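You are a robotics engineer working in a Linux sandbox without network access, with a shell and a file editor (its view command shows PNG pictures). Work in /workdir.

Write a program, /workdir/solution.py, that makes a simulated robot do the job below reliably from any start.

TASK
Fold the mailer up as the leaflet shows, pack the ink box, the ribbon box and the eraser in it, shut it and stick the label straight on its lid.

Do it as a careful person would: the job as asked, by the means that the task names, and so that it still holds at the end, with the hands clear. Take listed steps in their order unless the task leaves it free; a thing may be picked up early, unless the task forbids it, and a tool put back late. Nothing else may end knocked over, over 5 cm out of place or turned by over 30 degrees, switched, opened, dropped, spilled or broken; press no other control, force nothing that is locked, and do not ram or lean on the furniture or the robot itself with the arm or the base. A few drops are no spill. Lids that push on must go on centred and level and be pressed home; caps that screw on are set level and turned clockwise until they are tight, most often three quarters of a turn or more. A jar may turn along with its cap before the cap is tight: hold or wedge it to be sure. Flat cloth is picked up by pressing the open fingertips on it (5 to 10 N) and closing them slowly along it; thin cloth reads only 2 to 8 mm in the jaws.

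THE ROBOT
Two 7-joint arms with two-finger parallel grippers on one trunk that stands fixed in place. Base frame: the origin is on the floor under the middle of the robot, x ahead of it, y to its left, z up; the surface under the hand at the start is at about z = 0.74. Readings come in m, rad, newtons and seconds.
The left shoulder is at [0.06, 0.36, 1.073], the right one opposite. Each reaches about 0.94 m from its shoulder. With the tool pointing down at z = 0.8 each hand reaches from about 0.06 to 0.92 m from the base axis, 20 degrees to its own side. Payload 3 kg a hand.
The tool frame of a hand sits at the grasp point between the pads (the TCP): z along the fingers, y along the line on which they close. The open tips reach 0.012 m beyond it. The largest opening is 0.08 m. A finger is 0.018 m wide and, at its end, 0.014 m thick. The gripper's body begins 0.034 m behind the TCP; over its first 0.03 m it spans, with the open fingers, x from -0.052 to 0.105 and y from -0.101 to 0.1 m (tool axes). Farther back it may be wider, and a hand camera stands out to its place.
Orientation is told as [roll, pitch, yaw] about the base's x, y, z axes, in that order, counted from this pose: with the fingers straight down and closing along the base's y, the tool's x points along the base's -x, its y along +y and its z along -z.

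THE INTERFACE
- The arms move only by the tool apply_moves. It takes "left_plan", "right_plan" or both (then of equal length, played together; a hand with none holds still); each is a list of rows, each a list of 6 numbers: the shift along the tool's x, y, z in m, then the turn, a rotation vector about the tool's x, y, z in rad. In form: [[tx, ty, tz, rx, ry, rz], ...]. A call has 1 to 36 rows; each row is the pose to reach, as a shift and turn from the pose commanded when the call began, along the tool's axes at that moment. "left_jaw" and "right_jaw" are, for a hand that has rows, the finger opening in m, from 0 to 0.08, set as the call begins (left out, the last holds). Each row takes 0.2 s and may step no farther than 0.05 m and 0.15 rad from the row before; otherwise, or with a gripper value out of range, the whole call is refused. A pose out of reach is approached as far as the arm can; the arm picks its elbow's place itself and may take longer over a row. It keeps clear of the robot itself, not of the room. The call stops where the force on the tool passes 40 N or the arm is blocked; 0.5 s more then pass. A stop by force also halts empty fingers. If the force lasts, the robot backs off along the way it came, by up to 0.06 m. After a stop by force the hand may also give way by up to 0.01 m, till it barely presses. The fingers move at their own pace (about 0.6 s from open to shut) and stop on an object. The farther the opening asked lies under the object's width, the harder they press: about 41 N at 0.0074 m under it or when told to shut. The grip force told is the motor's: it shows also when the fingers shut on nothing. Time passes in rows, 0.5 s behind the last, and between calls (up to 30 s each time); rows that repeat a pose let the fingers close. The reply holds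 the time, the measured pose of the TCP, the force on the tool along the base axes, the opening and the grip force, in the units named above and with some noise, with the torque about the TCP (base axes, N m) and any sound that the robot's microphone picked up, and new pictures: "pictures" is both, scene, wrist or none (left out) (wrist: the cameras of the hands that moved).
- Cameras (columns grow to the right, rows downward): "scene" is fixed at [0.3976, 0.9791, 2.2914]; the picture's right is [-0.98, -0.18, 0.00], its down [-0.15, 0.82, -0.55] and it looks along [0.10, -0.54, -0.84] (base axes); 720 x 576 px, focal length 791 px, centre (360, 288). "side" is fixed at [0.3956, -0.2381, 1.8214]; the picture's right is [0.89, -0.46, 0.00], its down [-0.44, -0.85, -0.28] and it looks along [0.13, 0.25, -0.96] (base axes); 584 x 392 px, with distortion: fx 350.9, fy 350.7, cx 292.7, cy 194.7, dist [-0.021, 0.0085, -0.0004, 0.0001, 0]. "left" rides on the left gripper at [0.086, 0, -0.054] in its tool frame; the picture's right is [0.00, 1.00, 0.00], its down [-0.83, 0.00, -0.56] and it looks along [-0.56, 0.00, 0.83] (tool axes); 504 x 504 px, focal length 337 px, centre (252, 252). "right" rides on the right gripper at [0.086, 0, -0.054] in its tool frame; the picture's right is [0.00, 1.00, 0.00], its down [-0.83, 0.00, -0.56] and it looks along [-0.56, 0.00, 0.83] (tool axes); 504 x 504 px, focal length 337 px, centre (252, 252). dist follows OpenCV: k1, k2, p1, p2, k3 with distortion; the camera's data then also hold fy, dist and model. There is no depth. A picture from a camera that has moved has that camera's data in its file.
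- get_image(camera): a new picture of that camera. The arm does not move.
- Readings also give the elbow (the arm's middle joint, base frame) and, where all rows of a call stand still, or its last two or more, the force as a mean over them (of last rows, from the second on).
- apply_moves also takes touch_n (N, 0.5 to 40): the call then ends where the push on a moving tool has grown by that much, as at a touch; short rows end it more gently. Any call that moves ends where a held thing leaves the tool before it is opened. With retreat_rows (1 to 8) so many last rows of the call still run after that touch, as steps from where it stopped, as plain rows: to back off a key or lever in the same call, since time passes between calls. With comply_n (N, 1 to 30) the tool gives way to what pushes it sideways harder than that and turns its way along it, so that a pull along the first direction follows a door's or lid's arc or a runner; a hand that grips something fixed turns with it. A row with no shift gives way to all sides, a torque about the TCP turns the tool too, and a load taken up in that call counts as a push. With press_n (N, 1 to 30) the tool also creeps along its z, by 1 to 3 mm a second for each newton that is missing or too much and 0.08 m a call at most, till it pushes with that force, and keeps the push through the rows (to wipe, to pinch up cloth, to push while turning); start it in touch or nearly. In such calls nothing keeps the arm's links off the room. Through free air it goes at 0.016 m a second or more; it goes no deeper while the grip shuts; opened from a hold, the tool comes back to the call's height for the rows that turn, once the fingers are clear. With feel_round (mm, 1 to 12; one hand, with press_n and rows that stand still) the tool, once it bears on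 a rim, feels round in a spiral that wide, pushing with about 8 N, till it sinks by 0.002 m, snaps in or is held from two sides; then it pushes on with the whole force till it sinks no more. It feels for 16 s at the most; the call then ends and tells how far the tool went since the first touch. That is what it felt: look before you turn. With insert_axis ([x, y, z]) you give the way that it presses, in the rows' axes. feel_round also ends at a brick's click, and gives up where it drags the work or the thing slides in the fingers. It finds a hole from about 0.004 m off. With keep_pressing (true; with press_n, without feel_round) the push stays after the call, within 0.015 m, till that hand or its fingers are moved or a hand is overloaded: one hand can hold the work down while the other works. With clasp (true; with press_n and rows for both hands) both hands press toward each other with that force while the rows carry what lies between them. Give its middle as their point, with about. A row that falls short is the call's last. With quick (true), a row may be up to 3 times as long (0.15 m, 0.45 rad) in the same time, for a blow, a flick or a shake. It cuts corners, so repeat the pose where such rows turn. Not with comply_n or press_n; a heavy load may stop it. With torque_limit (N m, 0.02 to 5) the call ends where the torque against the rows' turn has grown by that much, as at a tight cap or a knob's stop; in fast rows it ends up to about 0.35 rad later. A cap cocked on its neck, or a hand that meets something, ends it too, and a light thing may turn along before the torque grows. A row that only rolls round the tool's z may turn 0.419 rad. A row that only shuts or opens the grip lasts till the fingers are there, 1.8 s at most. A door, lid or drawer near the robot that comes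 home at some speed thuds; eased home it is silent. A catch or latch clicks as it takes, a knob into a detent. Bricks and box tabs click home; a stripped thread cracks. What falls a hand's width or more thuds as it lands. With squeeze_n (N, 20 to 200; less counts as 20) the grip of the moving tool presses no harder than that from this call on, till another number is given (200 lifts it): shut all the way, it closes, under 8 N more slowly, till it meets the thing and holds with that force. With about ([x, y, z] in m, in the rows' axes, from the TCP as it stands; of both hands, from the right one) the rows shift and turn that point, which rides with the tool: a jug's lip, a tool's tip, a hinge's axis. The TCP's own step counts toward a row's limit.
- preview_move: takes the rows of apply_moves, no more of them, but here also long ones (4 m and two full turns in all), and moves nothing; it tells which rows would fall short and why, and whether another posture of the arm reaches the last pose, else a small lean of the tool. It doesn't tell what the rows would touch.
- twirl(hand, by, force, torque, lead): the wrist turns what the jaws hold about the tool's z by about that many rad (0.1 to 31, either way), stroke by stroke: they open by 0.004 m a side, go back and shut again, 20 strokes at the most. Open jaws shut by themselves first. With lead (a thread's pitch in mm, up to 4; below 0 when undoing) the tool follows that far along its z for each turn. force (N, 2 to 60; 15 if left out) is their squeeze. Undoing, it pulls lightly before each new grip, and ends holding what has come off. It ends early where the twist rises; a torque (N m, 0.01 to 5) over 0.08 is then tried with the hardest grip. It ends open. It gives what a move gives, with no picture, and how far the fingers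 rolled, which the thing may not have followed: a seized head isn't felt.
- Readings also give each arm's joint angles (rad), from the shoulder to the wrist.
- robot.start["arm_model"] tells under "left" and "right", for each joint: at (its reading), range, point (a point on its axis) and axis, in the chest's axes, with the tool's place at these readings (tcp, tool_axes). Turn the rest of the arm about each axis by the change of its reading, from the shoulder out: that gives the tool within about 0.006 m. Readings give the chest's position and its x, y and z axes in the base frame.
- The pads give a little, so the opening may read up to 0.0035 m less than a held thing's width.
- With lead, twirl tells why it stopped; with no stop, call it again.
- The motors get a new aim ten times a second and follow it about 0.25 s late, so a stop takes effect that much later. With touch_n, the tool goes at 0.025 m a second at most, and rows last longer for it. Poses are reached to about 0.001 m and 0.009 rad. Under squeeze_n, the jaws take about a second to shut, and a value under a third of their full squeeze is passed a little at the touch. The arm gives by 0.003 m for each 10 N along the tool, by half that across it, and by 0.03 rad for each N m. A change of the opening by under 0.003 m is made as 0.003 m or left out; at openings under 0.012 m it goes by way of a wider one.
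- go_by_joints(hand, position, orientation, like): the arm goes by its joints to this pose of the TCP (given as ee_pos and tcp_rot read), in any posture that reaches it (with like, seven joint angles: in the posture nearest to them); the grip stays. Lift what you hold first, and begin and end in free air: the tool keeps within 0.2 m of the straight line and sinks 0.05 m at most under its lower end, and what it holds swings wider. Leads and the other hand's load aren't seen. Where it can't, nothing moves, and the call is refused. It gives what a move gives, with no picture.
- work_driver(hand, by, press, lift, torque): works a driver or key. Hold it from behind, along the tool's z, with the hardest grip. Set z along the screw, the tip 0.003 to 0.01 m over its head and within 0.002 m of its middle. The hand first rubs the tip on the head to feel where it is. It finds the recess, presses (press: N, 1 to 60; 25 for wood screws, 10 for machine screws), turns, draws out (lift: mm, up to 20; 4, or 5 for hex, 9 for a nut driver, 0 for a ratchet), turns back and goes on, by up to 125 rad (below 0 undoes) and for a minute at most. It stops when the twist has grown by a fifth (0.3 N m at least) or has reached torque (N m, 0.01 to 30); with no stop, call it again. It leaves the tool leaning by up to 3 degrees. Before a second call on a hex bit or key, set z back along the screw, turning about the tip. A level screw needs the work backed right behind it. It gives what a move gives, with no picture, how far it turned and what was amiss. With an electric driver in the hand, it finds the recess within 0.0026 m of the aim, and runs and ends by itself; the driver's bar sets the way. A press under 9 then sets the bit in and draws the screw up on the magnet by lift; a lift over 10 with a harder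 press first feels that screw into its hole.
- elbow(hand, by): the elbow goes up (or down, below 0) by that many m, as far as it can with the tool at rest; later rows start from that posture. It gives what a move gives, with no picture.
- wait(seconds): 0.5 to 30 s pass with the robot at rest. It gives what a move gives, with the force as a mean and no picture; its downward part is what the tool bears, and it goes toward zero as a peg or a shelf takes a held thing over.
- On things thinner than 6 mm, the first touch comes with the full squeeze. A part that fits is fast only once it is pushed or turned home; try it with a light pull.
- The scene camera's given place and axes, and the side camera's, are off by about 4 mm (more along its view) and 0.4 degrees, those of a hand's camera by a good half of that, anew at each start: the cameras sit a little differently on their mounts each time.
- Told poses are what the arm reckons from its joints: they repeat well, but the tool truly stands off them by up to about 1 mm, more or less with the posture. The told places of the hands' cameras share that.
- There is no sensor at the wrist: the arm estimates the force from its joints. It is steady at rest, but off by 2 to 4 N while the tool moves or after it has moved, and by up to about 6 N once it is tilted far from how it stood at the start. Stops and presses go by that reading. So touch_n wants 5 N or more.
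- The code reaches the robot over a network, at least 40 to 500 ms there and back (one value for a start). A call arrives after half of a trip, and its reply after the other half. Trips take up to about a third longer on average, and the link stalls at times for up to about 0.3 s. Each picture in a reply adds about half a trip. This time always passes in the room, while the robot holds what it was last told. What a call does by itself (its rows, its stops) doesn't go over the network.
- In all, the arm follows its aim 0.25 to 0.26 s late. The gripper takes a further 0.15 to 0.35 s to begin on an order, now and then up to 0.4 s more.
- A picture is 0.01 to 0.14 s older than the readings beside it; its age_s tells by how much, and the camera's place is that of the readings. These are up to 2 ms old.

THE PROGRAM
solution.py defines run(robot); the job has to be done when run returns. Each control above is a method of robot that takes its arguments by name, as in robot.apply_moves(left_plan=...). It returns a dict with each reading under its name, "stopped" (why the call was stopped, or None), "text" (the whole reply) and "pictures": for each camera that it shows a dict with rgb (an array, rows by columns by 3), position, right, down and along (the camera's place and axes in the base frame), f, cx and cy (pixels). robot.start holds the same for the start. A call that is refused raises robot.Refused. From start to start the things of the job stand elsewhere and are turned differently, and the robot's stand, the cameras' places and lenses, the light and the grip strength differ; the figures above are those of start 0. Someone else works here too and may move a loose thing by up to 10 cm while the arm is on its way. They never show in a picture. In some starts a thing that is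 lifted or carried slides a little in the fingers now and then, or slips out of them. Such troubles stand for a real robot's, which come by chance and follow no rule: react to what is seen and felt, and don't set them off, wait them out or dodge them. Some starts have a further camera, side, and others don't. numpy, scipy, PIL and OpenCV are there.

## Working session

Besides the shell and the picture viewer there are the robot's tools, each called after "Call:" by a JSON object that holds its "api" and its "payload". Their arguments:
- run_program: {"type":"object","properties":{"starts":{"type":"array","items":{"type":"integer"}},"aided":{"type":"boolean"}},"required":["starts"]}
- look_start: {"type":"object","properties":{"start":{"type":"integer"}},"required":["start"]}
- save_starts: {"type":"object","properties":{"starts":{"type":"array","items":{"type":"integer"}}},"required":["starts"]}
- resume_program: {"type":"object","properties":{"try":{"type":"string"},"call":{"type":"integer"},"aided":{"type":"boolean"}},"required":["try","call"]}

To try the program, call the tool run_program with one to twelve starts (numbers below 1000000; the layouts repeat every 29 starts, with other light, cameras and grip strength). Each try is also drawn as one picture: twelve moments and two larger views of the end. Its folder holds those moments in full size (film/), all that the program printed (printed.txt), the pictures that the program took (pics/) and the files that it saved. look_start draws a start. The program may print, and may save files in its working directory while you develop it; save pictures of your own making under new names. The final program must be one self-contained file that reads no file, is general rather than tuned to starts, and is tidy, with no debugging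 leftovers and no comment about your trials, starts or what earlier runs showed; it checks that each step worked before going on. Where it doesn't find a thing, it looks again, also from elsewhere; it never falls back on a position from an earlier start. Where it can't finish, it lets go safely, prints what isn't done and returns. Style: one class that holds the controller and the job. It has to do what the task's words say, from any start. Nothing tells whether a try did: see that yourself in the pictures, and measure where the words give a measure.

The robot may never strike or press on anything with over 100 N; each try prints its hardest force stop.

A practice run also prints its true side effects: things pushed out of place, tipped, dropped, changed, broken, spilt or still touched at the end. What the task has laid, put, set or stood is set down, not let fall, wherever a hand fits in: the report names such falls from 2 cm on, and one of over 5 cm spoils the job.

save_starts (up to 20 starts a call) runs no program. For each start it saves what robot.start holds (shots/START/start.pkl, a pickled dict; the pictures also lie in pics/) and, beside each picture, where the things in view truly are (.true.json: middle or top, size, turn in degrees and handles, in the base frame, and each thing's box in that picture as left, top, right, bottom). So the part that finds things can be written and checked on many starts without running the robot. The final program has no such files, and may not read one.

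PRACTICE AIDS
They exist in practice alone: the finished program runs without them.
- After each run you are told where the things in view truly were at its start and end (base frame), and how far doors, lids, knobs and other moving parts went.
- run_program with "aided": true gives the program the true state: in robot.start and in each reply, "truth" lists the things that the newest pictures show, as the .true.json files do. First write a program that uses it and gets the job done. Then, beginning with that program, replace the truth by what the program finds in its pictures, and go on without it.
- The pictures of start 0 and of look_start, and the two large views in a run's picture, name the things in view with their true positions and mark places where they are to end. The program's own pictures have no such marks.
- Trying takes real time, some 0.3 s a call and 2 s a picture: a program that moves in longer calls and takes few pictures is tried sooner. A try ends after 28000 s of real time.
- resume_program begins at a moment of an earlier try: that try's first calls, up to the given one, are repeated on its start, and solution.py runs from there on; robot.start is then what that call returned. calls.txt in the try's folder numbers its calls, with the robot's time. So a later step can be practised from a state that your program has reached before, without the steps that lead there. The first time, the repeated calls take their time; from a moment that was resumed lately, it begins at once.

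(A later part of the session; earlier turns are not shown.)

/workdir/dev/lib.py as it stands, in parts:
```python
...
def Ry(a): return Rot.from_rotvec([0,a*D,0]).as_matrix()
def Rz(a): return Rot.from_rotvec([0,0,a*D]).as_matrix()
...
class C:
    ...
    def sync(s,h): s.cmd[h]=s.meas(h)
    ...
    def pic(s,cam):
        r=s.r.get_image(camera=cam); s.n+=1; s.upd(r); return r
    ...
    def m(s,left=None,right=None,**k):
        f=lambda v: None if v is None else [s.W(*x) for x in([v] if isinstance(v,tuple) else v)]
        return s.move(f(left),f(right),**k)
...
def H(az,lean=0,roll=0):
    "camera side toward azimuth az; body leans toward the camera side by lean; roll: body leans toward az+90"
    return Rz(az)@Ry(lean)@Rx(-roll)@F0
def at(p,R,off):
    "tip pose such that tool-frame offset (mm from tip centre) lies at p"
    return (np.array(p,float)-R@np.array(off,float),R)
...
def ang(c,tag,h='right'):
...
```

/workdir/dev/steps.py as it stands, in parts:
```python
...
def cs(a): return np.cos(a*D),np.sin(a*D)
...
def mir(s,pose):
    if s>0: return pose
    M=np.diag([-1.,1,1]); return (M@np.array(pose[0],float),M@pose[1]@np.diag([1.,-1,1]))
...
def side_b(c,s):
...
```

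```bash
cd /workdir; cat dev/lib.py; cat dev/steps.py
```

```text
import numpy as np, os, sys, time, json, re
from scipy.spatial.transform import Rotation as Rot
R0=np.diag([-1.,1,-1]); D=np.pi/180
def rpy(r,p,y): return Rot.from_euler('xyz',[r,p,y]).as_matrix()@R0
def Rx(a): return Rot.from_rotvec([a*D,0,0]).as_matrix()
def Ry(a): return Rot.from_rotvec([0,a*D,0]).as_matrix()
def Rz(a): return Rot.from_rotvec([0,0,a*D]).as_matrix()
SH={'mailer front wall':'F','mailer back wall':'B','mailer lid':'lid','mailer tuck flap':'tuck'}
for s_,n_ in(('left','L'),('right','R')):
    for a_,b_ in(('front ear','fe'),('back ear','be'),('outer wall','o'),('wall top','t'),('inner wall','i'),('lid wing','w')):
        SH[f'mailer {s_} {a_}']=n_+b_
class C:
    def __init__(s,robot):
        s.r=robot; s.last=robot.start; s.cmd={}; s.T={}; s.n=0; s.jaw={}; s.held=set()
        for h in('left','right'): s.sync(h)
        s.upd(robot.start)
    def upd(s,r):
        s.now={t['name']:t for t in r.get('truth',[])}; s.T.update(s.now)
    def meas(s,h): return np.array(s.last[h+'_ee_pos']), rpy(*s.last[h+'_tcp_rot'])
    def sync(s,h): s.cmd[h]=s.meas(h)
    def frame(s):
        m=s.T['mailer']; a=m['yaw']; c=np.array(m['centre']); 
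        s.Mo=np.array([c[0],c[1],0.74]); s.MR=Rz(a)
    def W(s,p,R):
        "mailer frame mm (tip point) -> world TCP"
        Rw=s.MR@R
        return s.Mo+s.MR@(np.array(p,float)/1000)-Rw@np.array([0,0,0.012]),Rw
    def tip(s,h):
        p,R=s.meas(h); return s.MR.T@(p+R@np.array([0,0,.012])-s.Mo)*1000
    def rep(s,tag='',hs=('left','right')):
        o=f"[{s.n}] {tag} t={s.last.get('clock')} "
        for h in hs:
            o+=f"{h[0]}:{np.round(s.tip(h),1).tolist()} F{np.round(s.MR.T@np.array(s.last[h+'_wrist_force']),1).tolist()} o{s.last[h+'_opening']*1000:.1f} "
        if s.last.get('stopped'): o+=' STOP '+str(s.last['stopped'])[8:80]
        for l in s.last['text'].split('\n'):
            if any(w in l for w in('sound','click','heard','short','thud')): o+=' | '+l[:200]
        m=s.now.get('mailer')
        if m: o+=f" M{m['centre']} y{m['yaw']} t{m['tilt']} "
        o+=' '.join(f"{SH[n]}={t['now']:.0f}" for n,t in sorted(s.now.items(),key=lambda x:SH.get(x[0],'')) if n in SH and abs(t['now'])>0.5)
        print(o,flush=True)
    def call(s,**k):
        s.last=s.r.apply_moves(**k); s.n+=1; s.upd(s.last); s.log(k); return s.last
    def log(s,k):
        o=f"[{s.n}] "+' '.join(f"{a}={v if 'plan' not in a else len(v)}" for a,v in k.items())
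        if hasattr(s,'MR'):
            for h in('left','right'): o+=f" {h[0]}:{np.round(s.tip(h),1).tolist()} F{np.round(s.MR.T@np.array(s.last[h+'_wrist_force']),1).tolist()} o{s.last[h+'_opening']*1000:.1f}"
        o+=' | '+' | '.join(l for l in s.last['text'].split('\n') if not re.match(r'(clock|left|right|chest)[_: ]',l) or 'hand' in l)
        open('log.txt','a').write(o+'\n')
        open('q.txt','a').write(json.dumps([s.n,s.last['left_joint angles'],s.last['right_joint angles']],default=list)+'\n')
        for l in s.last['text'].split('\n'):
            if 'leant' in l: print(f'[{s.n}]',l)
    def pic(s,cam):
        r=s.r.get_image(camera=cam); s.n+=1; s.upd(r); return r
    def wait(s,t):
        s.last=s.r.wait(seconds=t); s.n+=1; s.upd(s.last)
    def move(s,left=None,right=None,step=.03,turn=.12,hold=1,tag=None,**k):
        "left/right: list of world poses (p,R), equal length"
        P={h:v for h,v in(('left',left),('right',right)) if v is not None}
        P={h:([v] if isinstance(v,tuple) else v) for h,v in P.items()}
        N=max(len(v) for v in P.values())
        P={h:[s.cmd[h]]+v+[v[-1]]*(N-len(v)) for h,v in P.items()}
        seq={h:[] for h in P}
        for i in range(N):
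            n=1
            for h,v in P.items():
                n=max(n,np.ceil(np.linalg.norm(v[i+1][0]-v[i][0])/step-1e-6),np.ceil(Rot.from_matrix(v[i][1].T@v[i+1][1]).magnitude()/turn-1e-6))
            n=int(n)
            for h,v in P.items():
                rv=Rot.from_matrix(v[i][1].T@v[i+1][1]).as_rotvec()
                for j in range(1,n+1):
                    seq[h].append((v[i][0]+(v[i+1][0]-v[i][0])*j/n, v[i][1]@Rot.from_rotvec(rv*j/n).as_matrix()))
        for h in seq: seq[h]+=[seq[h][-1]]*hold
        for h in('left','right'):
            if h+'_jaw' in k:
                if s.jaw.get(h)==k[h+'_jaw']: del k[h+'_jaw']
                else: s.jaw[h]=k[h+'_jaw']
        L=len(next(iter(seq.values()))); pics=k.pop('pictures',None); i=0
        while i<L:
            j=min(L,i+36)
            for h in seq:
                for q in range(i,j):
                    if Rot.from_matrix(s.cmd[h][1].T@seq[h][q][1]).magnitude()>2.8: j=q;break
            a={}
            for h in seq:
                p0,Ra=s.cmd[h]
                a[h+'_plan']=[[float(x) for x in(*(Ra.T@(p-p0)),*Rot.from_matrix(Ra.T@R).as_rotvec())] for p,R in seq[h][i:j]]
            if j==L and pics: a['pictures']=pics
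            s.call(**a,**k); k.pop('left_jaw',0); k.pop('right_jaw',0)
            if s.last['stopped'] and 'as was asked' not in s.last['stopped']: ang(s,'!!',list(seq)[0]); s.stop()
            if 'out of reach' in s.last['text']:
                print([l for l in s.last['text'].split('\n') if 'out of reach' in l][0][:300]); raise SystemExit
            if s.last['stopped'] or 'press_n' in k or 'comply_n' in k:
                for h in seq:
                    if h not in s.held or s.last['stopped'] and 'as was asked' not in s.last['stopped']: s.sync(h)
            else:
                for h in seq: s.cmd[h]=seq[h][j-1]
            if s.last['stopped']: break
            i=j
        if tag is not None: s.rep(tag,tuple(P))
        return s.last['stopped']
    def m(s,left=None,right=None,**k):
        f=lambda v: None if v is None else [s.W(*x) for x in([v] if isinstance(v,tuple) else v)]
        return s.move(f(left),f(right),**k)
F0=np.diag([1.,-1,-1])
def H(az,lean=0,roll=0):
    "camera side toward azimuth az; body leans toward the camera side by lean; roll: body leans toward az+90"
    return Rz(az)@Ry(lean)@Rx(-roll)@F0
def at(p,R,off):
    "tip pose such that tool-frame offset (mm from tip centre) lies at p"
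    return (np.array(p,float)-R@np.array(off,float),R)
def _hold(s,h,n=12,depth=10,keep=True):
    p,R=s.cmd[h]
    s.move(**{h:(p-[0,0,depth/1000],R)},touch_n=5,step=.002,hold=0)
    ax=[float(v) for v in s.cmd[h][1].T@np.array([0,0,-1.])]
    k={} if abs(ax[2])>.999 else {'insert_axis':ax}
    s.move(**{h:s.cmd[h]},press_n=n,hold=4,keep_pressing=keep,**k)
C.hold=_hold
def _brief(s,tag,h):
    m=s.now.get('mailer'); c=s.MR.T@(np.array(m['centre'])-s.Mo)*1000
    print(tag,np.round(s.tip(h),1),np.round(s.MR.T@np.array(s.last[h+'_wrist_force']),1),'M',np.round(c[:2]),m['yaw'],(s.last['stopped'] or '')[:60])
C.brief=_brief
def ang(c,tag,h='right'):
    m=c.now.get('mailer'); s=''
    if m:
        q=c.MR.T@(np.array(m['centre'])-c.Mo)*1000; s=f"M({q[0]:.0f},{q[1]:.0f},{q[2]:.0f} y{m['yaw']:.0f} t{m['tilt']})"
    snd=[l[:80] for l in c.last['text'].split('\n') if any(w in l for w in('sound','click','heard','short','thud'))]
    for n,t in c.now.items():
        if n=='mailer lid' and 'mailer back wall' not in c.now:
            q=c.MR.T@(np.array(t['pivot'])-np.array(m['centre'] if m else c.Mo))*1000; s+=f" B~{np.degrees(np.arctan2(q[2]+.5,q[1]-51.5)):.0f}"
    print(f'[{c.n}]',tag,np.round(c.tip(h)).astype(int),np.round(c.MR.T@np.array(c.last[h+'_wrist_force'])).astype(int),s,' '.join(f"{SH[n]}={t['now']:.0f}" for n,t in sorted(c.now.items(),key=lambda x:SH.get(x[0],'')) if n in SH and abs(t['now'])>0.7),short(c.last['stopped']),*snd,'q',*np.round(c.last[h+'_joint angles'][4:7],1),'ez',round(c.last[h+'_elbow'][2],2),flush=True)

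def short(t):
    if not t: return ''
    if 'as much as was asked' in t: return 'touch'
    return 'STOP '+t[8:100]


def _F(s,h): return s.MR.T@np.array(s.last.get(h+'_mean force',s.last[h+'_wrist_force']))
C.F=_F
def _feel(s,h,d,n,maxd=12,k=2.,first=0):
    "creep along d (mailer frame) till the force is n; returns the force"
    d=np.array(d,float); f0=s.F(h); gone=0; st=first or max(2,n/k*.6)
    for i in range(10):
        p,R=s.cmd[h]; s.move(**{h:(p+s.MR@d*st/1000,R)},step=.0015,hold=3); gone+=st
        f=-(s.F(h)-f0)@d
        if f>.8*n or gone>maxd: break
        st=(n-f)/k if f>2 else max(2,min(4,n/k))
    return f
C.feel=_feel
def _hold2(s,h,n=20):
    f0=s.F(h); s.feel(h,[0,0,-1],n,25,first=8)
    f=s.MR@(s.F(h)-f0); p,R=s.cmd[h]
    s.move(**{h:(p+np.array([f[0]/5000,f[1]/5000,(f[2]-n)/2000-np.hypot(f[0],f[1])/4000]),R)},step=.003,hold=2)
C.hold=_hold2

def _stop(s): raise SystemExit
C.stop=_stop
def _prev(s,left,right):
    a={}
    for h,v in(('left',left),('right',right)):
        p0,Ra=s.cmd[h]; a[h+'_plan']=[[float(x) for x in(*(Ra.T@(p-p0)),*Rot.from_matrix(Ra.T@R).as_rotvec())] for p,R in[s.W(*x) for x in v]]
    return s.r.preview_move(**a)['text']
C.prev=_prev

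def _elb(s,h,by):
    s.last=s.r.elbow(hand=h,by=by); s.n+=1; s.upd(s.last); s.sync(h); print('elbow',h,s.last[h+'_elbow'],s.last[h+'_joint angles'])
C.elb=_elb
from lib import *
import model
def cs(a): return np.cos(a*D),np.sin(a*D)
def see_all(c):
    c.m(left=([-110,70,300],H(-90,-30)),right=([150,70,300],H(-90,-30)),left_jaw=0,right_jaw=0,pictures='both')
    c.m(left=([-200,200,180],H(135)))
def press(c,h,p,R,n=20,via=[],jaw=.08):
    c.m(**{h:via+[([p[0],p[1],60],R),([p[0],p[1],p[2]+7],R)],h+'_jaw':jaw}); c.hold(h,n)
def up(c,h,dz=.06):
    p,R=c.cmd[h]; c.move(**{h:(p+[0,0,dz],R)},hold=2)
    if np.linalg.norm(c.meas(h)[0]-c.cmd[h][0])>.003: c.sync(h)
def cmdtip(c,h): return c.MR.T@(c.cmd[h][0]+c.cmd[h][1]@[0,0,.012]-c.Mo)*1000
def poser(hinge,az,R,off):
    o=np.array([*cs(az),0]); hp=np.array([*hinge,0.])
    return lambda u,z,R=R: at(hp+o*u+[0,0,z],R,off)
def bite(c,h,hinge,az,L,R,off,holder,n=8):
    "fingertip on the table against the edge; returns z and commanded radius"
    P=poser(hinge,az,R,off); o=np.array([*cs(az),0]); hp=np.array([*hinge,0.]); off=np.array(off)
    holder()
    c.m(**{h:[P(L+7,zz) for zz in(30,18,11,7,5,3.8,3,*np.arange(2.6,-1.7,-.3))]},hold=2); z=(c.tip(h)+R@off)[2]; ang(c,f'table z{z:.2f}',h)
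    c.m(**{h:P(L+3,z)},hold=3,step=.002)
    f=c.feel(h,-o,n,k=3,first=3); u=(c.tip(h)+R@off-hp)@o; r=(cmdtip(c,h)+R@off-hp)@o
    ang(c,f'bite z{z:.1f} u{u:.1f} r{r:.1f}',h)
    return P,z,u,r
def front(c):
    h='right'; RL=H(90,20); x=55
    c.m(right=([150,-140,90],H(0)),right_jaw=.004)
    c.m(left=[([-20,200,100],H(90,0)),([-20,100,100],H(90,15)),([-15,18,12],RL)],left_jaw=.08)
    P,z,u,r=bite(c,h,(x,-51.5),-90,56,H(0),[0,-16,0],lambda:c.hold('left',24))
    c.m(right=[P(r*cs(a)[0],z+r*cs(a)[1]) for a in range(4,37,4)],hold=0); ang(c,'36')
    c.m(right=[P(56,z+r*cs(36)[1]),P(70,z+r*cs(36)[1])],step=.004); ang(c,'off')
    P=poser((x,-51.5),-90,H(-90),[-9,0,0])
    c.m(right=[P(75,30),P(62,z+2)]); 
    c.m(right=[P(54*cs(a)[0],z+max(2,54*cs(a)[1]-9),H(-90,np.interp(a,[25,65],[0,15]))) for a in range(10,66,5)],step=.006); ang(c,'65')
    cor=lambda a,rho: P(rho*cs(a)[0]+1.5*cs(a)[1],1.5+rho*cs(a)[1]-1.5*cs(a)[0],H(-90,20))
    c.m(right=[cor(a,np.interp(a,[70,100,140],[46,38,28])) for a in range(72,140,6)],step=.01,hold=2); ang(c,'front')
    c.m(right=[cor(a,np.interp(a,[70,100,140],[46,38,28])) for a in range(130,60,-10)]+[P(60,90,H(-90,10))]); ang(c,'rel')
    up(c,'left',.1)
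def back(c):
    h='left'; x=-10; R=H(-90); off=[9,0,0]
    c.m(left=[([-60,150,130],H(135)),([-60,220,130],H(-135)),([x,275,60],R)],left_jaw=0)
    c.m(right=[([0,-15,90],H(-90)),([0,-15,14],H(-90))],right_jaw=.08)
    P,z,u,r=bite(c,h,(x,51.5),90,206.5,R,off,lambda:c.hold('right',20),6)
    r-=56.8; Q=lambda a,r: P(56.8+r*cs(a)[0],z+r*cs(a)[1])
    for A in((1,2,3,4,6,8,10,12,14,16,18,20,22,24,26,28),(30,32,34,36),):
        c.m(left=[Q(a,r-a/40) for a in A],hold=0); ang(c,A[-1],h)
    c.m(left=[Q(a,r+(36-a)/3) for a in range(34,5,-3)]+[P(215,12)],step=.02); ang(c,'off',h)
    Q=lambda a,d,r=204: P(r*cs(a)[0],max(3,r*cs(a)[1]-d))
    c.m(left=[P(213,6),P(211,3),P(206,3)],step=.003); ang(c,'seat',h)
    for A in((5,6,8,10,12),(14,16,18,21),(24,27,30,35),(40,45,50,55)):
        c.m(left=[Q(a,np.interp(a,[5,30],[17,18]),np.interp(a,[5,15,30,55],[205,205,206.5,208])) for a in A],hold=0); ang(c,A[-1],h)
    c.m(left=[Q(a,22,210) for a in range(55,24,-5)]+[P(215,60)]); ang(c,'off',h)
    up(c,'right',.09)
    press(c,'right',[178,0,3],H(0,12),24,via=[([178,-40,110],H(-45,10)),([178,0,100],H(0,12))],jaw=.07)
def back2(c):
    h='left'; P=poser((-40,51.5),90,H(-45),[9,14,0]); Q=lambda a,d,r=204: P(r*cs(a)[0],max(3,r*cs(a)[1]-d))
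    c.m(left=[P(222,50),P(215,30)])
    c.m(left=[Q(a,32,207) for a in range(18,81,5)]); ang(c,'80',h)
    cor=lambda a,rho=174: P(rho*cs(a)[0]+1.5*cs(a)[1],1.5+rho*cs(a)[1]-1.5*cs(a)[0])
    for A in((85,92,100,110),(120,130),(138,),(145,),(152,),(157,)):
        c.m(left=[cor(a) for a in A]); ang(c,A[-1],h)
    c.m(left=[cor(a) for a in range(140,59,-10)]+[P(120,230)]); ang(c,'rel',h)
def mir(s,pose):
    if s>0: return pose
    M=np.diag([-1.,1,1]); return (M@np.array(pose[0],float),M@pose[1]@np.diag([1.,-1,1]))
def back_ear_path(g=50):
    out=[]
    for e in(0,15,30,45,60,75,90,105,120,135,145):
        R=Rx(np.interp(e,[0,90],[0,5]))@Ry(np.interp(e,[0,15,60,90],[30,30,10,0]))@H(-min(e,90)); z=np.interp(e,[0,45,90,120],[28,30,25,21])
        y0=np.interp(e,[0,30,90,135],[78,62,60,61]); rho=np.interp(e,[0,90,145],[24,27,28])
        p=[90+rho*cs(e)[0]+1.5*cs(e)[1],y0-rho*cs(e)[1]+1.5*cs(e)[0],z]
        out.append((e,at(p,R,[-9,-g/2,0])))
    return out
def ears(c,s):
    h='right' if s>0 else 'left'; M=lambda L:[mir(s,p) for p in L]
    B=back_ear_path(); p0,R0_=B[0][1]
    c.m(**{h:M([([200,110,220],H(-45,10)),(p0+[70,0,60],R0_),(p0+[40,0,8],R0_),(p0+[15,0,2],R0_),(p0,R0_)]),h+'_jaw':.05})
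    for i in range(1,11,2): c.m(**{h:M([B[i][1],B[i+1][1]])},step=.008); ang(c,B[i+1][0],h)
    c.m(**{h:M([B[8][1],(B[7][1][0]+[10,-10,10],B[7][1][1]),([90,-5,90],H(-90,8))])},step=.015); ang(c,'rel',h)
    B=front_ear_path(); p0,R0_=B[0][1]
    c.m(**{h:M([(p0+[0,-5,70],R0_),(p0+[0,-5,15],R0_),(p0,R0_)]),h+'_jaw':.07})
    for i in range(1,11,2): c.m(**{h:M([B[i][1],B[i+1][1]])},step=.008); ang(c,B[i+1][0],h)
    c.m(**{h:M([B[8][1],(B[6][1][0]+[10,0,10],B[6][1][1]),(B[6][1][0]+[15,0,70],B[6][1][1])])},step=.015); ang(c,'rel',h)
def front_ear_path(g=70):
    out=[]
    for e in(0,15,30,45,60,75,90,105,120,135,145):
        az=np.interp(e,[30,90],[-135,-90]); R=H(az); z=20; rel=e-(az+180)
        y0=np.interp(e,[0,30,90,135],[82,62,60,61]); rho=np.interp(e,[0,90,145],[30,32,36]); d=1.5+9*abs(cs(rel)[1])
        p=[90+rho*cs(e)[0]+d*cs(e)[1],-y0+rho*cs(e)[1]-d*cs(e)[0],z]
        out.append((e,at(p,R,[0,-g/2,0])))
    return out
def pinch_front(c,s):
    "the hand of side s pinches the front wall"
    h='right' if s>0 else 'left'; M=lambda L:[mir(s,p) for p in L]; R=H(0,8)
    c.m(**{h:M([([66,-60,110],R),([66,-60,45],R),([66,-60,24],R)]),h+'_jaw':.07})
    c.m(**{h:M([([66,-51.5,24],R)]),h+'_jaw':0},step=.003,hold=5); ang(c,'pinched %.1f'%(c.last[h+'_opening']*1e3),h)
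def side_a(c,s):
    h='right' if s>0 else 'left'; o='left' if s>0 else 'right'; M=lambda L:[mir(s,p) for p in L]; R=H(-90); y=-18
    mv=lambda L,**k: c.m(**{h:M(L)},**k)
    P=lambda u,z,g=4,y=y: at([153.7+u,y,z],R,[0,g/2+14,0])
    mv([P(64,80),P(64,30)],**{h+'_jaw':.004})
    p,Rr=c.cmd[o]; c.move(**{o:(p-[0,0,.006],Rr)},step=.002,hold=2); ang(c,'holder',o)
    mv([P(63,zz) for zz in(18,11,7,5,3.8,3,*np.arange(2.6,-1.7,-.3))],hold=2); z=c.tip(h)[2]
    mv([P(59.3,z)],hold=3,step=.002); c.feel(h,[-s,0,0],8,k=3,first=3)
    u=s*c.tip(h)[0]-16-153.7; r=s*cmdtip(c,h)[0]-16-153.7; ang(c,f'bite z{z:.1f} u{u:.1f} r{r:.1f}',h)
    for A in(range(3,25,3),range(27,40,3),range(42,52,3)):
        mv([P(r*cs(a)[0],z+r*cs(a)[1]) for a in A],hold=0); ang(c,A[-1],h)
    mv([P((r+(51-a)/4)*cs(a)[0],z+(r+(51-a)/4)*cs(a)[1]) for a in range(48,11,-4)]+[P(66,10),P(62,3)]); ang(c,'off',h)
    for A in(range(10,41,5),range(45,71,5)):
        mv([P(54*cs(a)[0],max(3,z+54*cs(a)[1]-9)) for a in A],step=.006); ang(c,A[-1],h)
    cor=lambda a,rho=38: P(-1.5+rho*cs(a)[0]+3*cs(a)[1],5+rho*cs(a)[1]-3*cs(a)[0],y=np.interp(a,[80,130],[y,0]))
    for A in(range(76,101,6),range(106,140,6),range(142,173,6)):
        mv([cor(a,np.interp(a,[70,120],[42,48])) for a in A]); ang(c,A[-1],h)
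def side_b(c,s):
    h='right' if s>0 else 'left'; M=lambda L:[mir(s,p) for p in L]
    mv=lambda L,**k: c.m(**{h:M(L)},**k)
    y=3
    mv([([x,y,z],H(-90)) for x,z in((135,32),(158,52),(180,62),(182,80),(160,80))]); ang(c,'rel',h)
    mv([([160,y,zz],H(-90)) for zz in(79,78,60,35,25,22)],**{h+'_jaw':.04})
    mv([([157,y,22],H(-90))],**{h+'_jaw':0},hold=4); ang(c,'pinch',h)
    def P(a):
        r=np.interp(a,[10,62],[0,10]); return ([93.3+63.8*cs(a)[0]-20.5*cs(r)[1],y,1.5+63.8*cs(a)[1]+20.5*cs(r)[0]],H(-90,0,-r))
    for A in(range(4,33,4),range(36,65,4)):
        mv([P(a) for a in A]); ang(c,A[-1],h)
    O=lambda x,z,r,g=80: at([x,y,z],H(-90,0,r),[0,-g/2,0])
    mv([O(122,78,-10,20)],**{h+'_jaw':.02},hold=3); ang(c,'open',h)
    mv([O(118,62,0,20),O(118,45,0,20)],step=.006); ang(c,'over',h)
    mv([O(150,75,10,20)]); ang(c,'rel',h)
    mv([O(165,65,15,20)],hold=0)
    mv([O(165,65,15),O(163,35,15),O(158,22,15)],**{h+'_jaw':.08},step=.01); ang(c,'seat',h)
    Q=lambda a,g=80: O(93.3+64*cs(a)[0]+np.interp(a,[30,90],[-1,2]),1.5+64*cs(a)[1]-np.interp(a,[30,90],[11,13]),np.interp(a,[30,80],[15,22]),g)
    for A in(range(30,61,5),range(65,93,3)):
        mv([Q(a) for a in A]); ang(c,A[-1],h)
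    mv([Q(92,g) for g in(68,56,45)],**{h+'_jaw':.045},hold=3); ang(c,'g45',h)
    mv([O(94,50,10,45),O(94,42,0,45),O(94,30,0,45)],step=.005); ang(c,'down',h)
    for g,z in((30,24),(18,21)):
        mv([O(94.8,z,0,g)],**{h+'_jaw':g/1000},step=.003,hold=2); ang(c,g,h)
    mv([O(94.8,21,0,9)],**{h+'_jaw':0},step=.002,hold=4); ang(c,'shut %.1f'%(c.last[h+'_opening']*1e3),h); print(c.last['text'][-300:])
```

```bash
cd /workdir; cat dev/model.py; cat dev/mont.py; cat dev/last.sh; cat dev/rect.py
```

```text
import numpy as np, cv2
from scipy.spatial.transform import Rotation as Rot
D=np.pi/180
def mir(p): return p+[(-x,y) for x,y in p[::-1]]
P={'base':(None,None,None,mir([(93.3,-51.5),(93.3,51.5)])),
 'F':('base',(0,-51.5),(0,-1),mir([(90,-51.5),(90,-107.5),(11,-107.5),(7,-99),(0,-96.5)])),
 'B':('base',(0,51.5),(0,1),mir([(90,51.5),(90,108.3)])),
 'lid':('B',(0,108.3),(0,1),mir([(82,108.3),(82,208)])),
 'tuck':('lid',(0,208),(0,1),mir([(76.5,208),(76.5,236),(71,250),(56.5,256)]))}
for n,s in(('L',-1),('R',1)):
    ear=[(90,105),(113,103.5),(136,89),(136,58),(132.5,54),(90,54)]
    P[n+'fe']=('F',(s*90,0),(s,0),[(s*x,-y) for x,y in ear]); P[n+'be']=('B',(s*90,0),(s,0),[(s*x,y) for x,y in ear])
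    P[n+'w']=('lid',(s*82,0),(s,0),[(s*x,y) for x,y in[(82,110.5),(100,117),(115,131),(128.5,153),(128.5,183),(82,199)]])
    q=lambda a,b,w0,w1:[(s*a,-w0),(s*b,-w1),(s*b,w1),(s*a,w0)]
    P[n+'o']=('base',(s*93.3,0),(s,0),q(93.3,150.4,52.5,52.5)); P[n+'t']=(n+'o',(s*150.4,0),(s,0),q(150.4,157.1,50,50)); P[n+'i']=(n+'t',(s*157.1,0),(s,0),q(157.1,210,48.5,45))
def frames(A):
    T={}
    for n,(par,hp,out,poly) in P.items():
        if par is None: T[n]=np.eye(4); continue
        ax=np.cross([*out,0],[0,0,1]); R=Rot.from_rotvec(ax*A.get(n,0)*D).as_matrix(); p=np.array([*hp,1.5])
        M=np.eye(4); M[:3,:3]=R; M[:3,3]=p-R@p; T[n]=T[par]@M
    return T
def pt(A,n,x,y,z=1.5): return (frames(A)[n]@[x,y,z,1])[:3]
def polys(A):
    T=frames(A); return {n:np.array([(T[n]@[x,y,1.5,1])[:3] for x,y in P[n][3]]) for n in P}
def hand(tip,R,op):
    "boxes in tool frame relative to the tip (z negative = up)"
    o=op/2; B={'palm':(-25,25,-101,101,-113,-47),'hous':(-52,-25,-18,18,-99,-59),'cam':(72,105,-17,17,-88,-52),'l7':(-42,42,-42,42,-260,-113)}
    for s in(1,-1):
        B['tip%d'%s]=(-9,9,*sorted((s*o,s*(o+14))),-18,0); B['fin%d'%s]=(-10,10,*sorted((s*o,s*(o+22))),-47,-18)
    return {k:(np.array(tip,float),R,np.array(v,float).reshape(3,2)) for k,v in B.items()}
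def corners(b):
    t,R,v=b; return np.array([t+R@[x,y,z] for x in v[0] for y in v[1] for z in v[2]])
def bdist(b,pts):
    t,R,v=b; q=(pts-t)@R; d=np.maximum(v[:,0]-q,q-v[:,1])
    return (np.linalg.norm(np.maximum(d,0),axis=1)+np.minimum(d.max(1),0)).min()
def samp(poly,n=9):
    c=poly.mean(0); E=np.concatenate([np.linspace(a,b,max(2,int(np.linalg.norm(a-b)/4))) for a,b in zip(poly,np.roll(poly,1,0))])
    return np.concatenate([c+(E-c)*f for f in np.linspace(.1,1,n)])
def bsamp(b):
    t,R,v=b; g=np.stack(np.meshgrid(*[np.linspace(*w,max(2,int((w[1]-w[0])/8))) for w in v]),-1).reshape(-1,3); return t+g@R.T
def near(A,hands,lim=4):
    out=[]; S={n:samp(p) for n,p in polys(A).items()}
    for hn,Hh in hands.items():
        for k,b in Hh.items():
            z=corners(b)[:,2].min()
            if z<lim and k[:3]!='tip': out.append(f'{hn}.{k}-table{z:.0f}')
            for n,s in S.items():
                d=bdist(b,s)-1.5
                if d<lim: out.append(f'{hn}.{k}-{n}:{d:.0f}')
    if len(hands)==2:
        a,b=hands.values()
        d=min((bdist(x,bsamp(y)),k,l) for k,x in a.items() for l,y in b.items())
        if d[0]<12: out.append('HH %.0f %s %s'%d)
    return out
def draw(A,hands,views=((0,0),(-90,0),(-50,35)),S=1.0,W=400,Hh=300):
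    ims=[]
    for az,el in views:
        v=np.array([np.cos(az*D)*np.cos(el*D),np.sin(az*D)*np.cos(el*D),np.sin(el*D)]); r=np.array([-np.sin(az*D),np.cos(az*D),0]); u=np.cross(v,r)
        im=np.full((Hh,W,3),255,np.uint8); c=np.array([0,40,90]); F=[]
        for n,p in polys(A).items(): F.append((p,(90,150,200)))
        for hn,h in hands.items():
            for b in h.values():
                C=corners(b)
                for f in((0,1,3,2),(4,5,7,6),(0,1,5,4),(2,3,7,6),(0,2,6,4),(1,3,7,5)): F.append((C[list(f)],(230,200,200) if hn[0]=='l' else (200,230,200)))
        for p,col in sorted(F,key=lambda f:f[0].mean(0)@v):
            q=np.int32(np.c_[W/2+S*(p-c)@r,Hh/2-S*(p-c)@u]); cv2.fillPoly(im,[q],col); cv2.polylines(im,[q],True,(0,0,0))
        for n,p in polys(A).items(): cv2.polylines(im,[np.int32(np.c_[W/2+S*(p-c)@r,Hh/2-S*(p-c)@u])],True,(0,0,160))
        ims.append(im)
    return np.hstack(ims)
import sys,glob,os
from PIL import Image,ImageDraw
# usage: mont.py pattern cols width [run]
runs=sorted(glob.glob('/workdir/runs/*'),key=lambda p:int(os.path.basename(p).split('_')[0]))
d=runs[-1] if len(sys.argv)<5 else [r for r in runs if int(os.path.basename(r).split('_')[0])==int(sys.argv[4])][0]
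fs=[]
for p in sys.argv[1].split(','): fs+=sorted(glob.glob(d+'/'+p+'.png'))
fs=[f for f in fs if '/000_' not in f]
n=int(sys.argv[2]); w=int(sys.argv[3]); ims=[Image.open(f).convert('RGB') for f in fs]
h=max(int(w*i.height/i.width) for i in ims)
W=Image.new('RGB',(w*n,h*((len(ims)+n-1)//n)))
for k,(f,i) in enumerate(zip(fs,ims)):
    i=i.resize((w,int(w*i.height/i.width)),Image.LANCZOS); ImageDraw.Draw(i).text((3,3),os.path.basename(f),fill=(255,255,0)); W.paste(i,(w*(k%n),h*(k//n)))
W.save('/workdir/tmp/a.png'); print(d,len(fs))
#!/bin/bash
d=$(ls -d /workdir/runs/* | tail -${1:-1} | head -1); echo $d; cat $d/printed.txt
import numpy as np, cv2, json, sys
def load(p):
    c=json.load(open(p+'.json')); c['rgb']=cv2.imread(p+'.png')[:,:,::-1].copy(); return c
def proj(c,P):
    d=P-np.array(c['position']); z=d@np.array(c['along'])
    return np.stack([c['cx']+c['f']*(d@np.array(c['right']))/z, c['cy']+c['f']*(d@np.array(c['down']))/z],-1)
def rect(c,o,yaw,x0,x1,y0,y1,s,z=0.743):
    a=np.radians(yaw); X,Y=np.meshgrid(np.arange(x0,x1,1/s),np.arange(y1,y0,-1/s))
    P=np.stack([o[0]+(X*np.cos(a)-Y*np.sin(a))/1000,o[1]+(X*np.sin(a)+Y*np.cos(a))/1000,0*X+z],-1)
    uv=proj(c,P).astype(np.float32)-0.5
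    return cv2.remap(c['rgb'],uv[...,0],uv[...,1],cv2.INTER_CUBIC)
if __name__=='__main__':
    c=load('runs/003_start0/pics/005_left')
    s=3.5; im=rect(c,(0.450,-0.005),-80.3,-230,230,-120,270,s)
    for x in range(-220,230,20):
        cv2.line(im,(int((x+230)*s),0),(int((x+230)*s),2000),(0,0,255) if x%100 else (255,0,0),1); cv2.putText(im,str(x),(int((x+230)*s),12),0,.4,(255,255,255))
    for y in range(-100,270,20):
        cv2.line(im,(0,int((270-y)*s)),(2000,int((270-y)*s)),(0,0,255) if y%100 else (255,0,0),1); cv2.putText(im,str(y),(0,int((270-y)*s)),0,.4,(255,255,255))
    cv2.imwrite('tmp/a.png',im[:,:,::-1])
```

```bash
cd /workdir; ls runs | tail -5; ls runs/043_start16 runs/043_start16/pics runs/043_start16/film; cat runs/043_start16/printed.txt; ls runs/042_start16/pics | tail -5
```

```text
039_start16
040_start16
041_start16
042_start16
043_start16
runs/043_start16:
calls.txt
film
film.png
log.txt
printed.txt
q.txt
solution.py

runs/043_start16/film:
00_199s.png
01_211s.png
02_211s.png
03_226s.png
04_226s.png
05_240s.png
06_240s.png
07_253s.png
08_253s.png
09_267s.png
10_267s.png
11_280s.png
[1] rel [160   3  80] [-1  0  0] M(-1,3,1 y-83 t0) F=89 Lbe=74 Lfe=76 Rbe=74 Rfe=76 Ri=80 Ro=1 Rt=1  q -0.0 0.4 0.3 ez 1.36
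[3] pinch [156   3  22] [-1 -1  0] M(-1,3,2 y-84 t0) F=89 Lbe=74 Lfe=76 Rbe=74 Rfe=76 Ri=86 Ro=1 Rt=2  q -0.0 0.2 0.3 ez 1.33
[4] 32 [146   3  55] [ 0  2 -4] M(-0,3,2 y-84 t0) F=88 Lbe=74 Lfe=76 Rbe=74 Rfe=81 Ri=62 Ro=31 Rt=2  q -0.1 0.4 0.5 ez 1.35
[5] 64 [117   3  78] [3 0 0] M(-0,4,2 y-84 t0) F=89 Lbe=74 Lfe=76 Rbe=74 Rfe=87 Ri=37 Ro=64 Rt=-1  q -0.3 0.5 0.7 ez 1.36
[6] open [112   3  76] [ 1 -1  1] M(-0,3,2 y-84 t0) F=89 Lbe=74 Lfe=76 Rbe=74 Rfe=84 Ri=80 Ro=40 Rt=2  q -0.4 0.6 0.8 ez 1.35
[7] over [111   4  50] [ 9 -3 16] M(-1,3,1 y-84 t0) F=89 Lbe=74 Lfe=76 Rbe=67 Rfe=78 Ri=118 Ro=20 Rt=4  q -0.2 0.4 0.6 ez 1.34
[8] rel [139   3  76] [-1  0 -1] M(-1,3,1 y-84 t0) F=89 Lbe=74 Lfe=76 Rbe=68 Rfe=78 Ri=80 Ro=21 Rt=2  q 0.1 0.3 0.2 ez 1.36
[10] seat [119   3  32] [ 0 -1  2] M(-1,3,1 y-84 t0) F=89 Lbe=74 Lfe=76 Rbe=68 Rfe=76 Ri=87 Ro=12  q 0.2 0.2 0.1 ez 1.33
[11] 60 [88  3 57] [1 0 1] M(-1,3,1 y-84 t0) F=88 Lbe=74 Lfe=76 Rbe=74 Rfe=77 Ri=122 Ro=21 Rt=5  q 0.3 0.2 0.0 ez 1.34
[12] 92 [55  3 67] [-1  0  1] M(-1,3,2 y-84 t0) B=61 F=89 Lbe=74 Lfe=76 Rbe=87 Rfe=87 Ri=130 Ro=31 Rt=5  q 0.4 0.2 0.0 ez 1.33
[13] g45 [71  3 60] [0 0 1] M(-1,3,1 y-84 t0) F=89 Lbe=74 Lfe=76 Rbe=81 Rfe=80 Ri=131 Ro=24 Rt=5  q 0.4 0.2 -0.0 ez 1.33
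[14] !! [72  4 45] [ 2 -1  5] M(-1,4,2 y-84 t0) B=61 F=90 Lbe=74 Lfe=76 Rbe=76 Rfe=78 Ri=134 Ro=17 Rt=6 STOP in row 9 (right hand): the force on the tool passed its limit at 40 N (the readings are from q -0.5 0.4 0.9 ez 1.33
151_scene.png
152_right.json
152_right.png
153_left.json
153_left.pngls: cannot access 'runs/043_start16/pics': No such file or directory
```

View /workdir/start0/pics/000_scene.png

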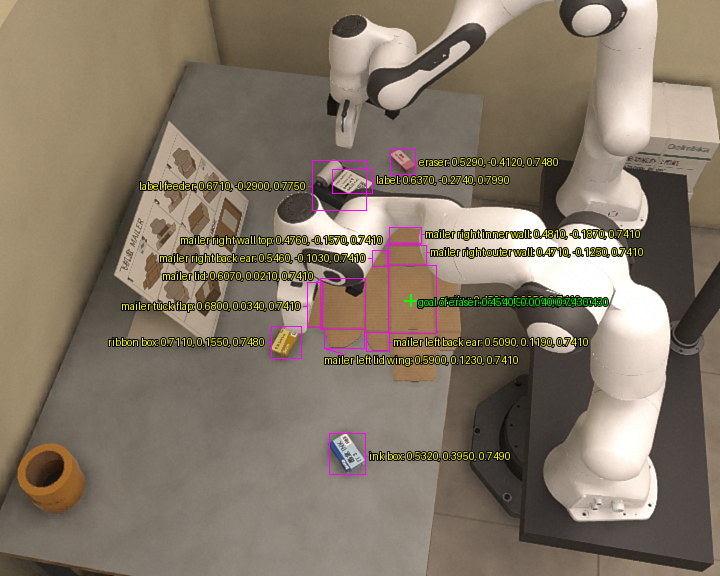

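```bash
cd /workdir; python - <<'E'
s=open('dev/steps.py').read()
i=s.index('def side_b')
s=s[:i]+'''def side_b(c,s,y=3,ln=-12):
    h='right' if s>0 else 'left'; M=lambda L:[mir(s,p) for p in L]
    mv=lambda L,**k: c.m(**{h:M(L)},**k)
    G=lambda r: Ry(r)@H(-90,ln)
    mv([([x,y,z],H(-90)) for x,z in((135,32),(158,52),(180,62),(182,80))]+[([160,y,80],G(0))]); ang(c,'rel',h)
    mv([([160,y,zz],G(0)) for zz in(79,78,60,35,25,22)],**{h+'_jaw':.04})
    mv([([157,y,22],G(0))],**{h+'_jaw':0},hold=4); ang(c,'pinch',h)
    def P(a):
        r=np.interp(a,[10,70],[0,14]); return ([93.3+63.8*cs(a)[0]-20.5*cs(r)[1],y,1.5+63.8*cs(a)[1]+20.5*cs(r)[0]],G(-r))
    mv([P(a) for a in range(4,77,4)]); ang(c,76,h)
    O=lambda x,z,r,g=80: at([x,y,z],G(r),[0,-g/2,0])
    mv([O(113,83,-14,20)],**{h+'_jaw':.02},hold=3); ang(c,'open',h)
    mv([O(140,84,0,50),O(160,70,20),O(160,40,35),O(150,23,35)],**{h+'_jaw':.08},step=.012); ang(c,'seat',h)
    Q=lambda a,g=80: O(93.3+49*cs(a)[0],1.5+49*cs(a)[1],35,g)
    for A in(range(28,61,4),range(64,90,4)):
        mv([Q(a) for a in A]); ang(c,A[-1],h)
    mv([Q(88,g) for g in(68,56,50)],**{h+'_jaw':.05},hold=3); ang(c,'g50',h)
    mv([O(95,50,20,50),O(95,44,10,50),O(95,36,0,50)],step=.005); ang(c,'down',h)
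    for g,z in((34,26),(20,21)):
        mv([O(94.8,z,0,g)],**{h+'_jaw':g/1000},step=.003,hold=2); ang(c,g,h)
    mv([O(94.8,21,0,9)],**{h+'_jaw':0},step=.002,hold=4); ang(c,'shut %.1f'%(c.last[h+'_opening']*1e3),h); print(c.last['text'][-200:])
'''
open('dev/steps.py','w').write(s)
E
python -c "
import sys; sys.path.insert(0,'dev')
from steps import *
print(np.round(H(-90,0,35),2)); print(np.round(Ry(35)@H(-90),2))"
```

```text
[[ 0.   -0.82 -0.57]
 [-1.   -0.   -0.  ]
 [ 0.    0.57 -0.82]]
[[ 0.   -0.82 -0.57]
 [-1.   -0.    0.  ]
 [-0.    0.57 -0.82]]
```

Call:
{"api": "resume_program", "payload": {"try": "042_start16", "call": 115, "aided": true}}

```text
start 16: the program ran to its end; ended at 278 s after 11 calls; force stops 0; side effects: mo box front is still touched; mo box right inner is still touched; picture: runs/044_start16/film.png
truly, at the start (base frame, m): mailer middle [0.454, -0.014, 0.741], turned -85.0 degrees; ink box middle [0.584, 0.256, 0.749], turned -146.0 degrees; mailer inside top [0.458, -0.014, 0.743], turned -85.0 degrees; ribbon box middle [0.611, 0.391, 0.748], turned 67.0 degrees; eraser middle [0.57, -0.343, 0.748], turned -16.0 degrees; label middle [0.652, -0.262, 0.799], turned -79.0 degrees; label feeder middle [0.689, -0.254, 0.775], turned -79.0 degrees; mailer right lid wing middle [0.621, -0.103, 0.741], turned to 0.0 degrees (shut 90.0, open 0.0); mailer right back ear middle [0.542, -0.12, 0.741], turned to 0.0 degrees (shut 90.0, open 0.0); mailer right inner wall middle [0.469, -0.198, 0.741], turned to -0.0 degrees (shut 90.0, open 0.0); mailer left lid wing middle [0.604, 0.101, 0.741], turned to 0.0 degrees (shut 90.0, open 0.0); mailer right wall top middle [0.467, -0.168, 0.741], turned to -0.0 degrees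 (shut 90.0, open 0.0); leaflet middle [0.882, -0.057, 0.873], turned -95.0 degrees; mailer left back ear middle [0.523, 0.104, 0.741], turned to 0.0 degrees (shut 90.0, open 0.0); mailer right outer wall middle [0.464, -0.136, 0.741], turned to -0.0 degrees (shut 90.0, open 0.0); mailer left inner wall middle [0.439, 0.17, 0.741], turned to -0.0 degrees (shut 90.0, open 0.0)
truly, at the end (base frame, m): mailer middle [0.458, -0.013, 0.742], turned -84.0 degrees; ink box middle [0.584, 0.256, 0.749], turned -146.0 degrees; mailer inside top [0.462, -0.013, 0.743], turned -84.0 degrees; ribbon box middle [0.611, 0.391, 0.748], turned 67.0 degrees; eraser middle [0.57, -0.343, 0.748], turned -16.0 degrees; label middle [0.652, -0.262, 0.799], turned -79.0 degrees; mailer right inner wall middle [0.465, -0.087, 0.783], turned to 127.9 degrees (shut 90.0, open 0.0); mailer right outer wall middle [0.467, -0.106, 0.77], turned to 90.1 degrees (shut 90.0, open 0.0); mailer right wall top middle [0.467, -0.105, 0.802], turned to 13.5 degrees (shut 90.0, open 0.0); mailer left front ear middle [0.418, 0.078, 0.769], turned to 76.5 degrees (shut 90.0, open 0.0); mailer right front ear middle [0.438, -0.106, 0.769], turned to 89.6 degrees (shut 90.0, open 0.0); mailer right back ear middle [0.513, -0.098, 0.776], turned to 89.5 degrees (shut 90.0, open 0.0); mailer front wall middle [0.406, -0.018, 0.77], turned to 89.0 degrees (shut 90.0, open 0.0); mailer left outer wall middle [0.445, 0.108, 0.742], turned to 0.8 degrees (shut 90.0, open 0.0); mailer back wall middle [0.523, -0.006, 0.766], turned to 59.5 degrees (shut 90.0, open 0.0); mailer left back ear middle [0.494, 0.087, 0.776], turned to 74.4 degrees (shut 90.0, open 0.0)
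truly, parts that move: mailer right lid wing turns from 90 (shut) to 0 (open) degrees: 0 at the start, 0 to 0 on the way, -0 at the end; mailer right back ear turns from 90 (shut) to 0 (open) degrees: 0 at the start, 0 to 89.9 on the way, 89.5 at the end; mailer right inner wall turns from 90 (shut) to 0 (open) degrees: -0 at the start, -0 to 154.5 on the way, 127.9 at the end; mailer left lid wing turns from 90 (shut) to 0 (open) degrees: 0 at the start, 0 to 0 on the way, 0 at the end; mailer right wall top turns from 90 (shut) to 0 (open) degrees: -0 at the start, -1.5 to 14.5 on the way, 13.5 at the end; mailer left back ear turns from 90 (shut) to 0 (open) degrees: 0 at the start, 0 to 74.4 on the way, 74.4 at the end; mailer right outer wall turns from 90 (shut) to 0 (open) degrees: -0 at the start, -0 to 90.3 on the way, 90.1 at the end; mailer left inner wall turns from 90 (shut) to 0 (open) degrees: -0 at the start, -0 to -0 on the way, -0 at the end
[1] rel [159   3  79] [-1  1  0] M(-1,3,2 y-83 t0) F=89 Lbe=74 Lfe=76 Rbe=74 Rfe=76 Ri=80 Ro=1 Rt=1  q 0.1 0.7 0.2 ez 1.36
[3] pinch [156   3  22] [-2 -1  0] M(-1,3,2 y-84 t0) F=89 Lbe=74 Lfe=76 Rbe=74 Rfe=76 Ri=86 Ro=1 Rt=2  q 0.1 0.5 0.2 ez 1.33
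[4] 76 [103   3  82] [ 2 -1 -1] M(-1,4,2 y-84 t0) F=89 Lbe=74 Lfe=76 Rbe=81 Rfe=88 Ri=30 Ro=76 Rt=-2  q -0.2 0.9 0.7 ez 1.34
[5] open [102   3  80] [2 0 1] M(-0,3,2 y-84 t0) F=89 Lbe=74 Lfe=76 Rbe=74 Rfe=85 Ri=77 Ro=50 Rt=1  q -0.2 0.9 0.7 ez 1.34
[6] seat [116   3  45] [ 1 -2  1] M(-0,3,2 y-84 t0) F=89 Lbe=74 Lfe=76 Rbe=74 Rfe=83 Ri=78 Ro=34 Rt=1  q 0.8 0.6 -0.6 ez 1.32
[7] 60 [85  3 66] [ 2  0 -1] M(-0,3,2 y-84 t0) F=89 Lbe=74 Lfe=76 Rbe=74 Rfe=87 Ri=78 Ro=62 Rt=2  q 0.8 0.6 -0.5 ez 1.33
[8] 88 [62  3 72] [ 3 -2 -1] M(-0,3,2 y-84 t0) F=89 Lbe=74 Lfe=76 Rbe=90 Rfe=90 Ri=78 Ro=90 Rt=2  q 0.8 0.6 -0.4 ez 1.33
[9] g50 [74  3 64] [ 3 -2  0] M(-1,3,2 y-84 t0) F=89 Lbe=74 Lfe=76 Lo=1 Rbe=90 Rfe=90 Ri=78 Ro=90 Rt=1  q 0.8 0.6 -0.5 ez 1.33
[10] down [69  3 35] [1 1 2] M(-1,3,1 y-84 t0) B=59 F=89 Lbe=74 Lfe=76 Lo=1 Rbe=89 Rfe=89 Ri=121 Ro=89 Rt=5  q -0.3 0.6 0.7 ez 1.31
[11] !! [77  4 31] [-2 -1  1] M(-1,3,2 y-84 t0) B=60 F=89 Lbe=74 Lfe=76 Lo=1 Rbe=90 Rfe=90 Ri=128 Ro=90 Rt=14 STOP in row 5 (right hand): the held thing left the tool; the commanded pose is now the measured  q -0.3 0.6 0.6 ez 1.31
```

```bash
cd /workdir; python - <<'E'
s=open('dev/lib.py').read()
s=s.replace("""            if s.last['stopped'] and 'as was asked' not in s.last['stopped']: ang(s,'!!',list(seq)[0]); s.stop()
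""","""            if s.last['stopped'] and 'left the tool' in s.last['stopped']:
                print('(left the tool)'); i+=int(re.search(r'row (\\d+)',s.last['stopped']).group(1))-1
                for h in seq: s.sync(h)
                continue
            if s.last['stopped'] and 'as was asked' not in s.last['stopped']: ang(s,'!!',list(seq)[0]); s.stop()
""")
open('dev/lib.py','w').write(s)
E
cat > solution.py <<'E'
import sys; sys.path.insert(0,'/workdir/dev')
from steps import *
def run(robot):
    c=C(robot); c.Mo=np.array([.4548,-.0145,.74]); c.MR=Rz(-84.4)
    h='right'; y=3; G=lambda r: Ry(r)@H(-90,-12); mv=lambda L,**k: c.m(right=L,**k)
    O=lambda x,z,r,g=80: at([x,y,z],G(r),[0,-g/2,0])
    for g,z in((34,26),(26,22),(20,21),(14,21)):
        mv([O(94.8,z,0,g)],**{h+'_jaw':g/1000},step=.003,hold=2); ang(c,'%d %.1f'%(g,c.last[h+'_opening']*1e3),h)
    mv([O(94.8,21,0,9)],**{h+'_jaw':0},step=.002,hold=4); ang(c,'shut %.1f'%(c.last[h+'_opening']*1e3),h); print(c.last['text'][-200:])
    c.pic('right'); c.pic('left')
    mv([O(94.8,21,0,9)],**{h+'_jaw':0.03},hold=4); ang(c,'open',h)
E
cat runs/044_start16/calls.txt | tail -4 | cut -c1-200
```

```text
123 270.9 s apply_moves
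124 272.6 s apply_moves
125 276.2 s apply_moves
126 278.0 s apply_moves
```

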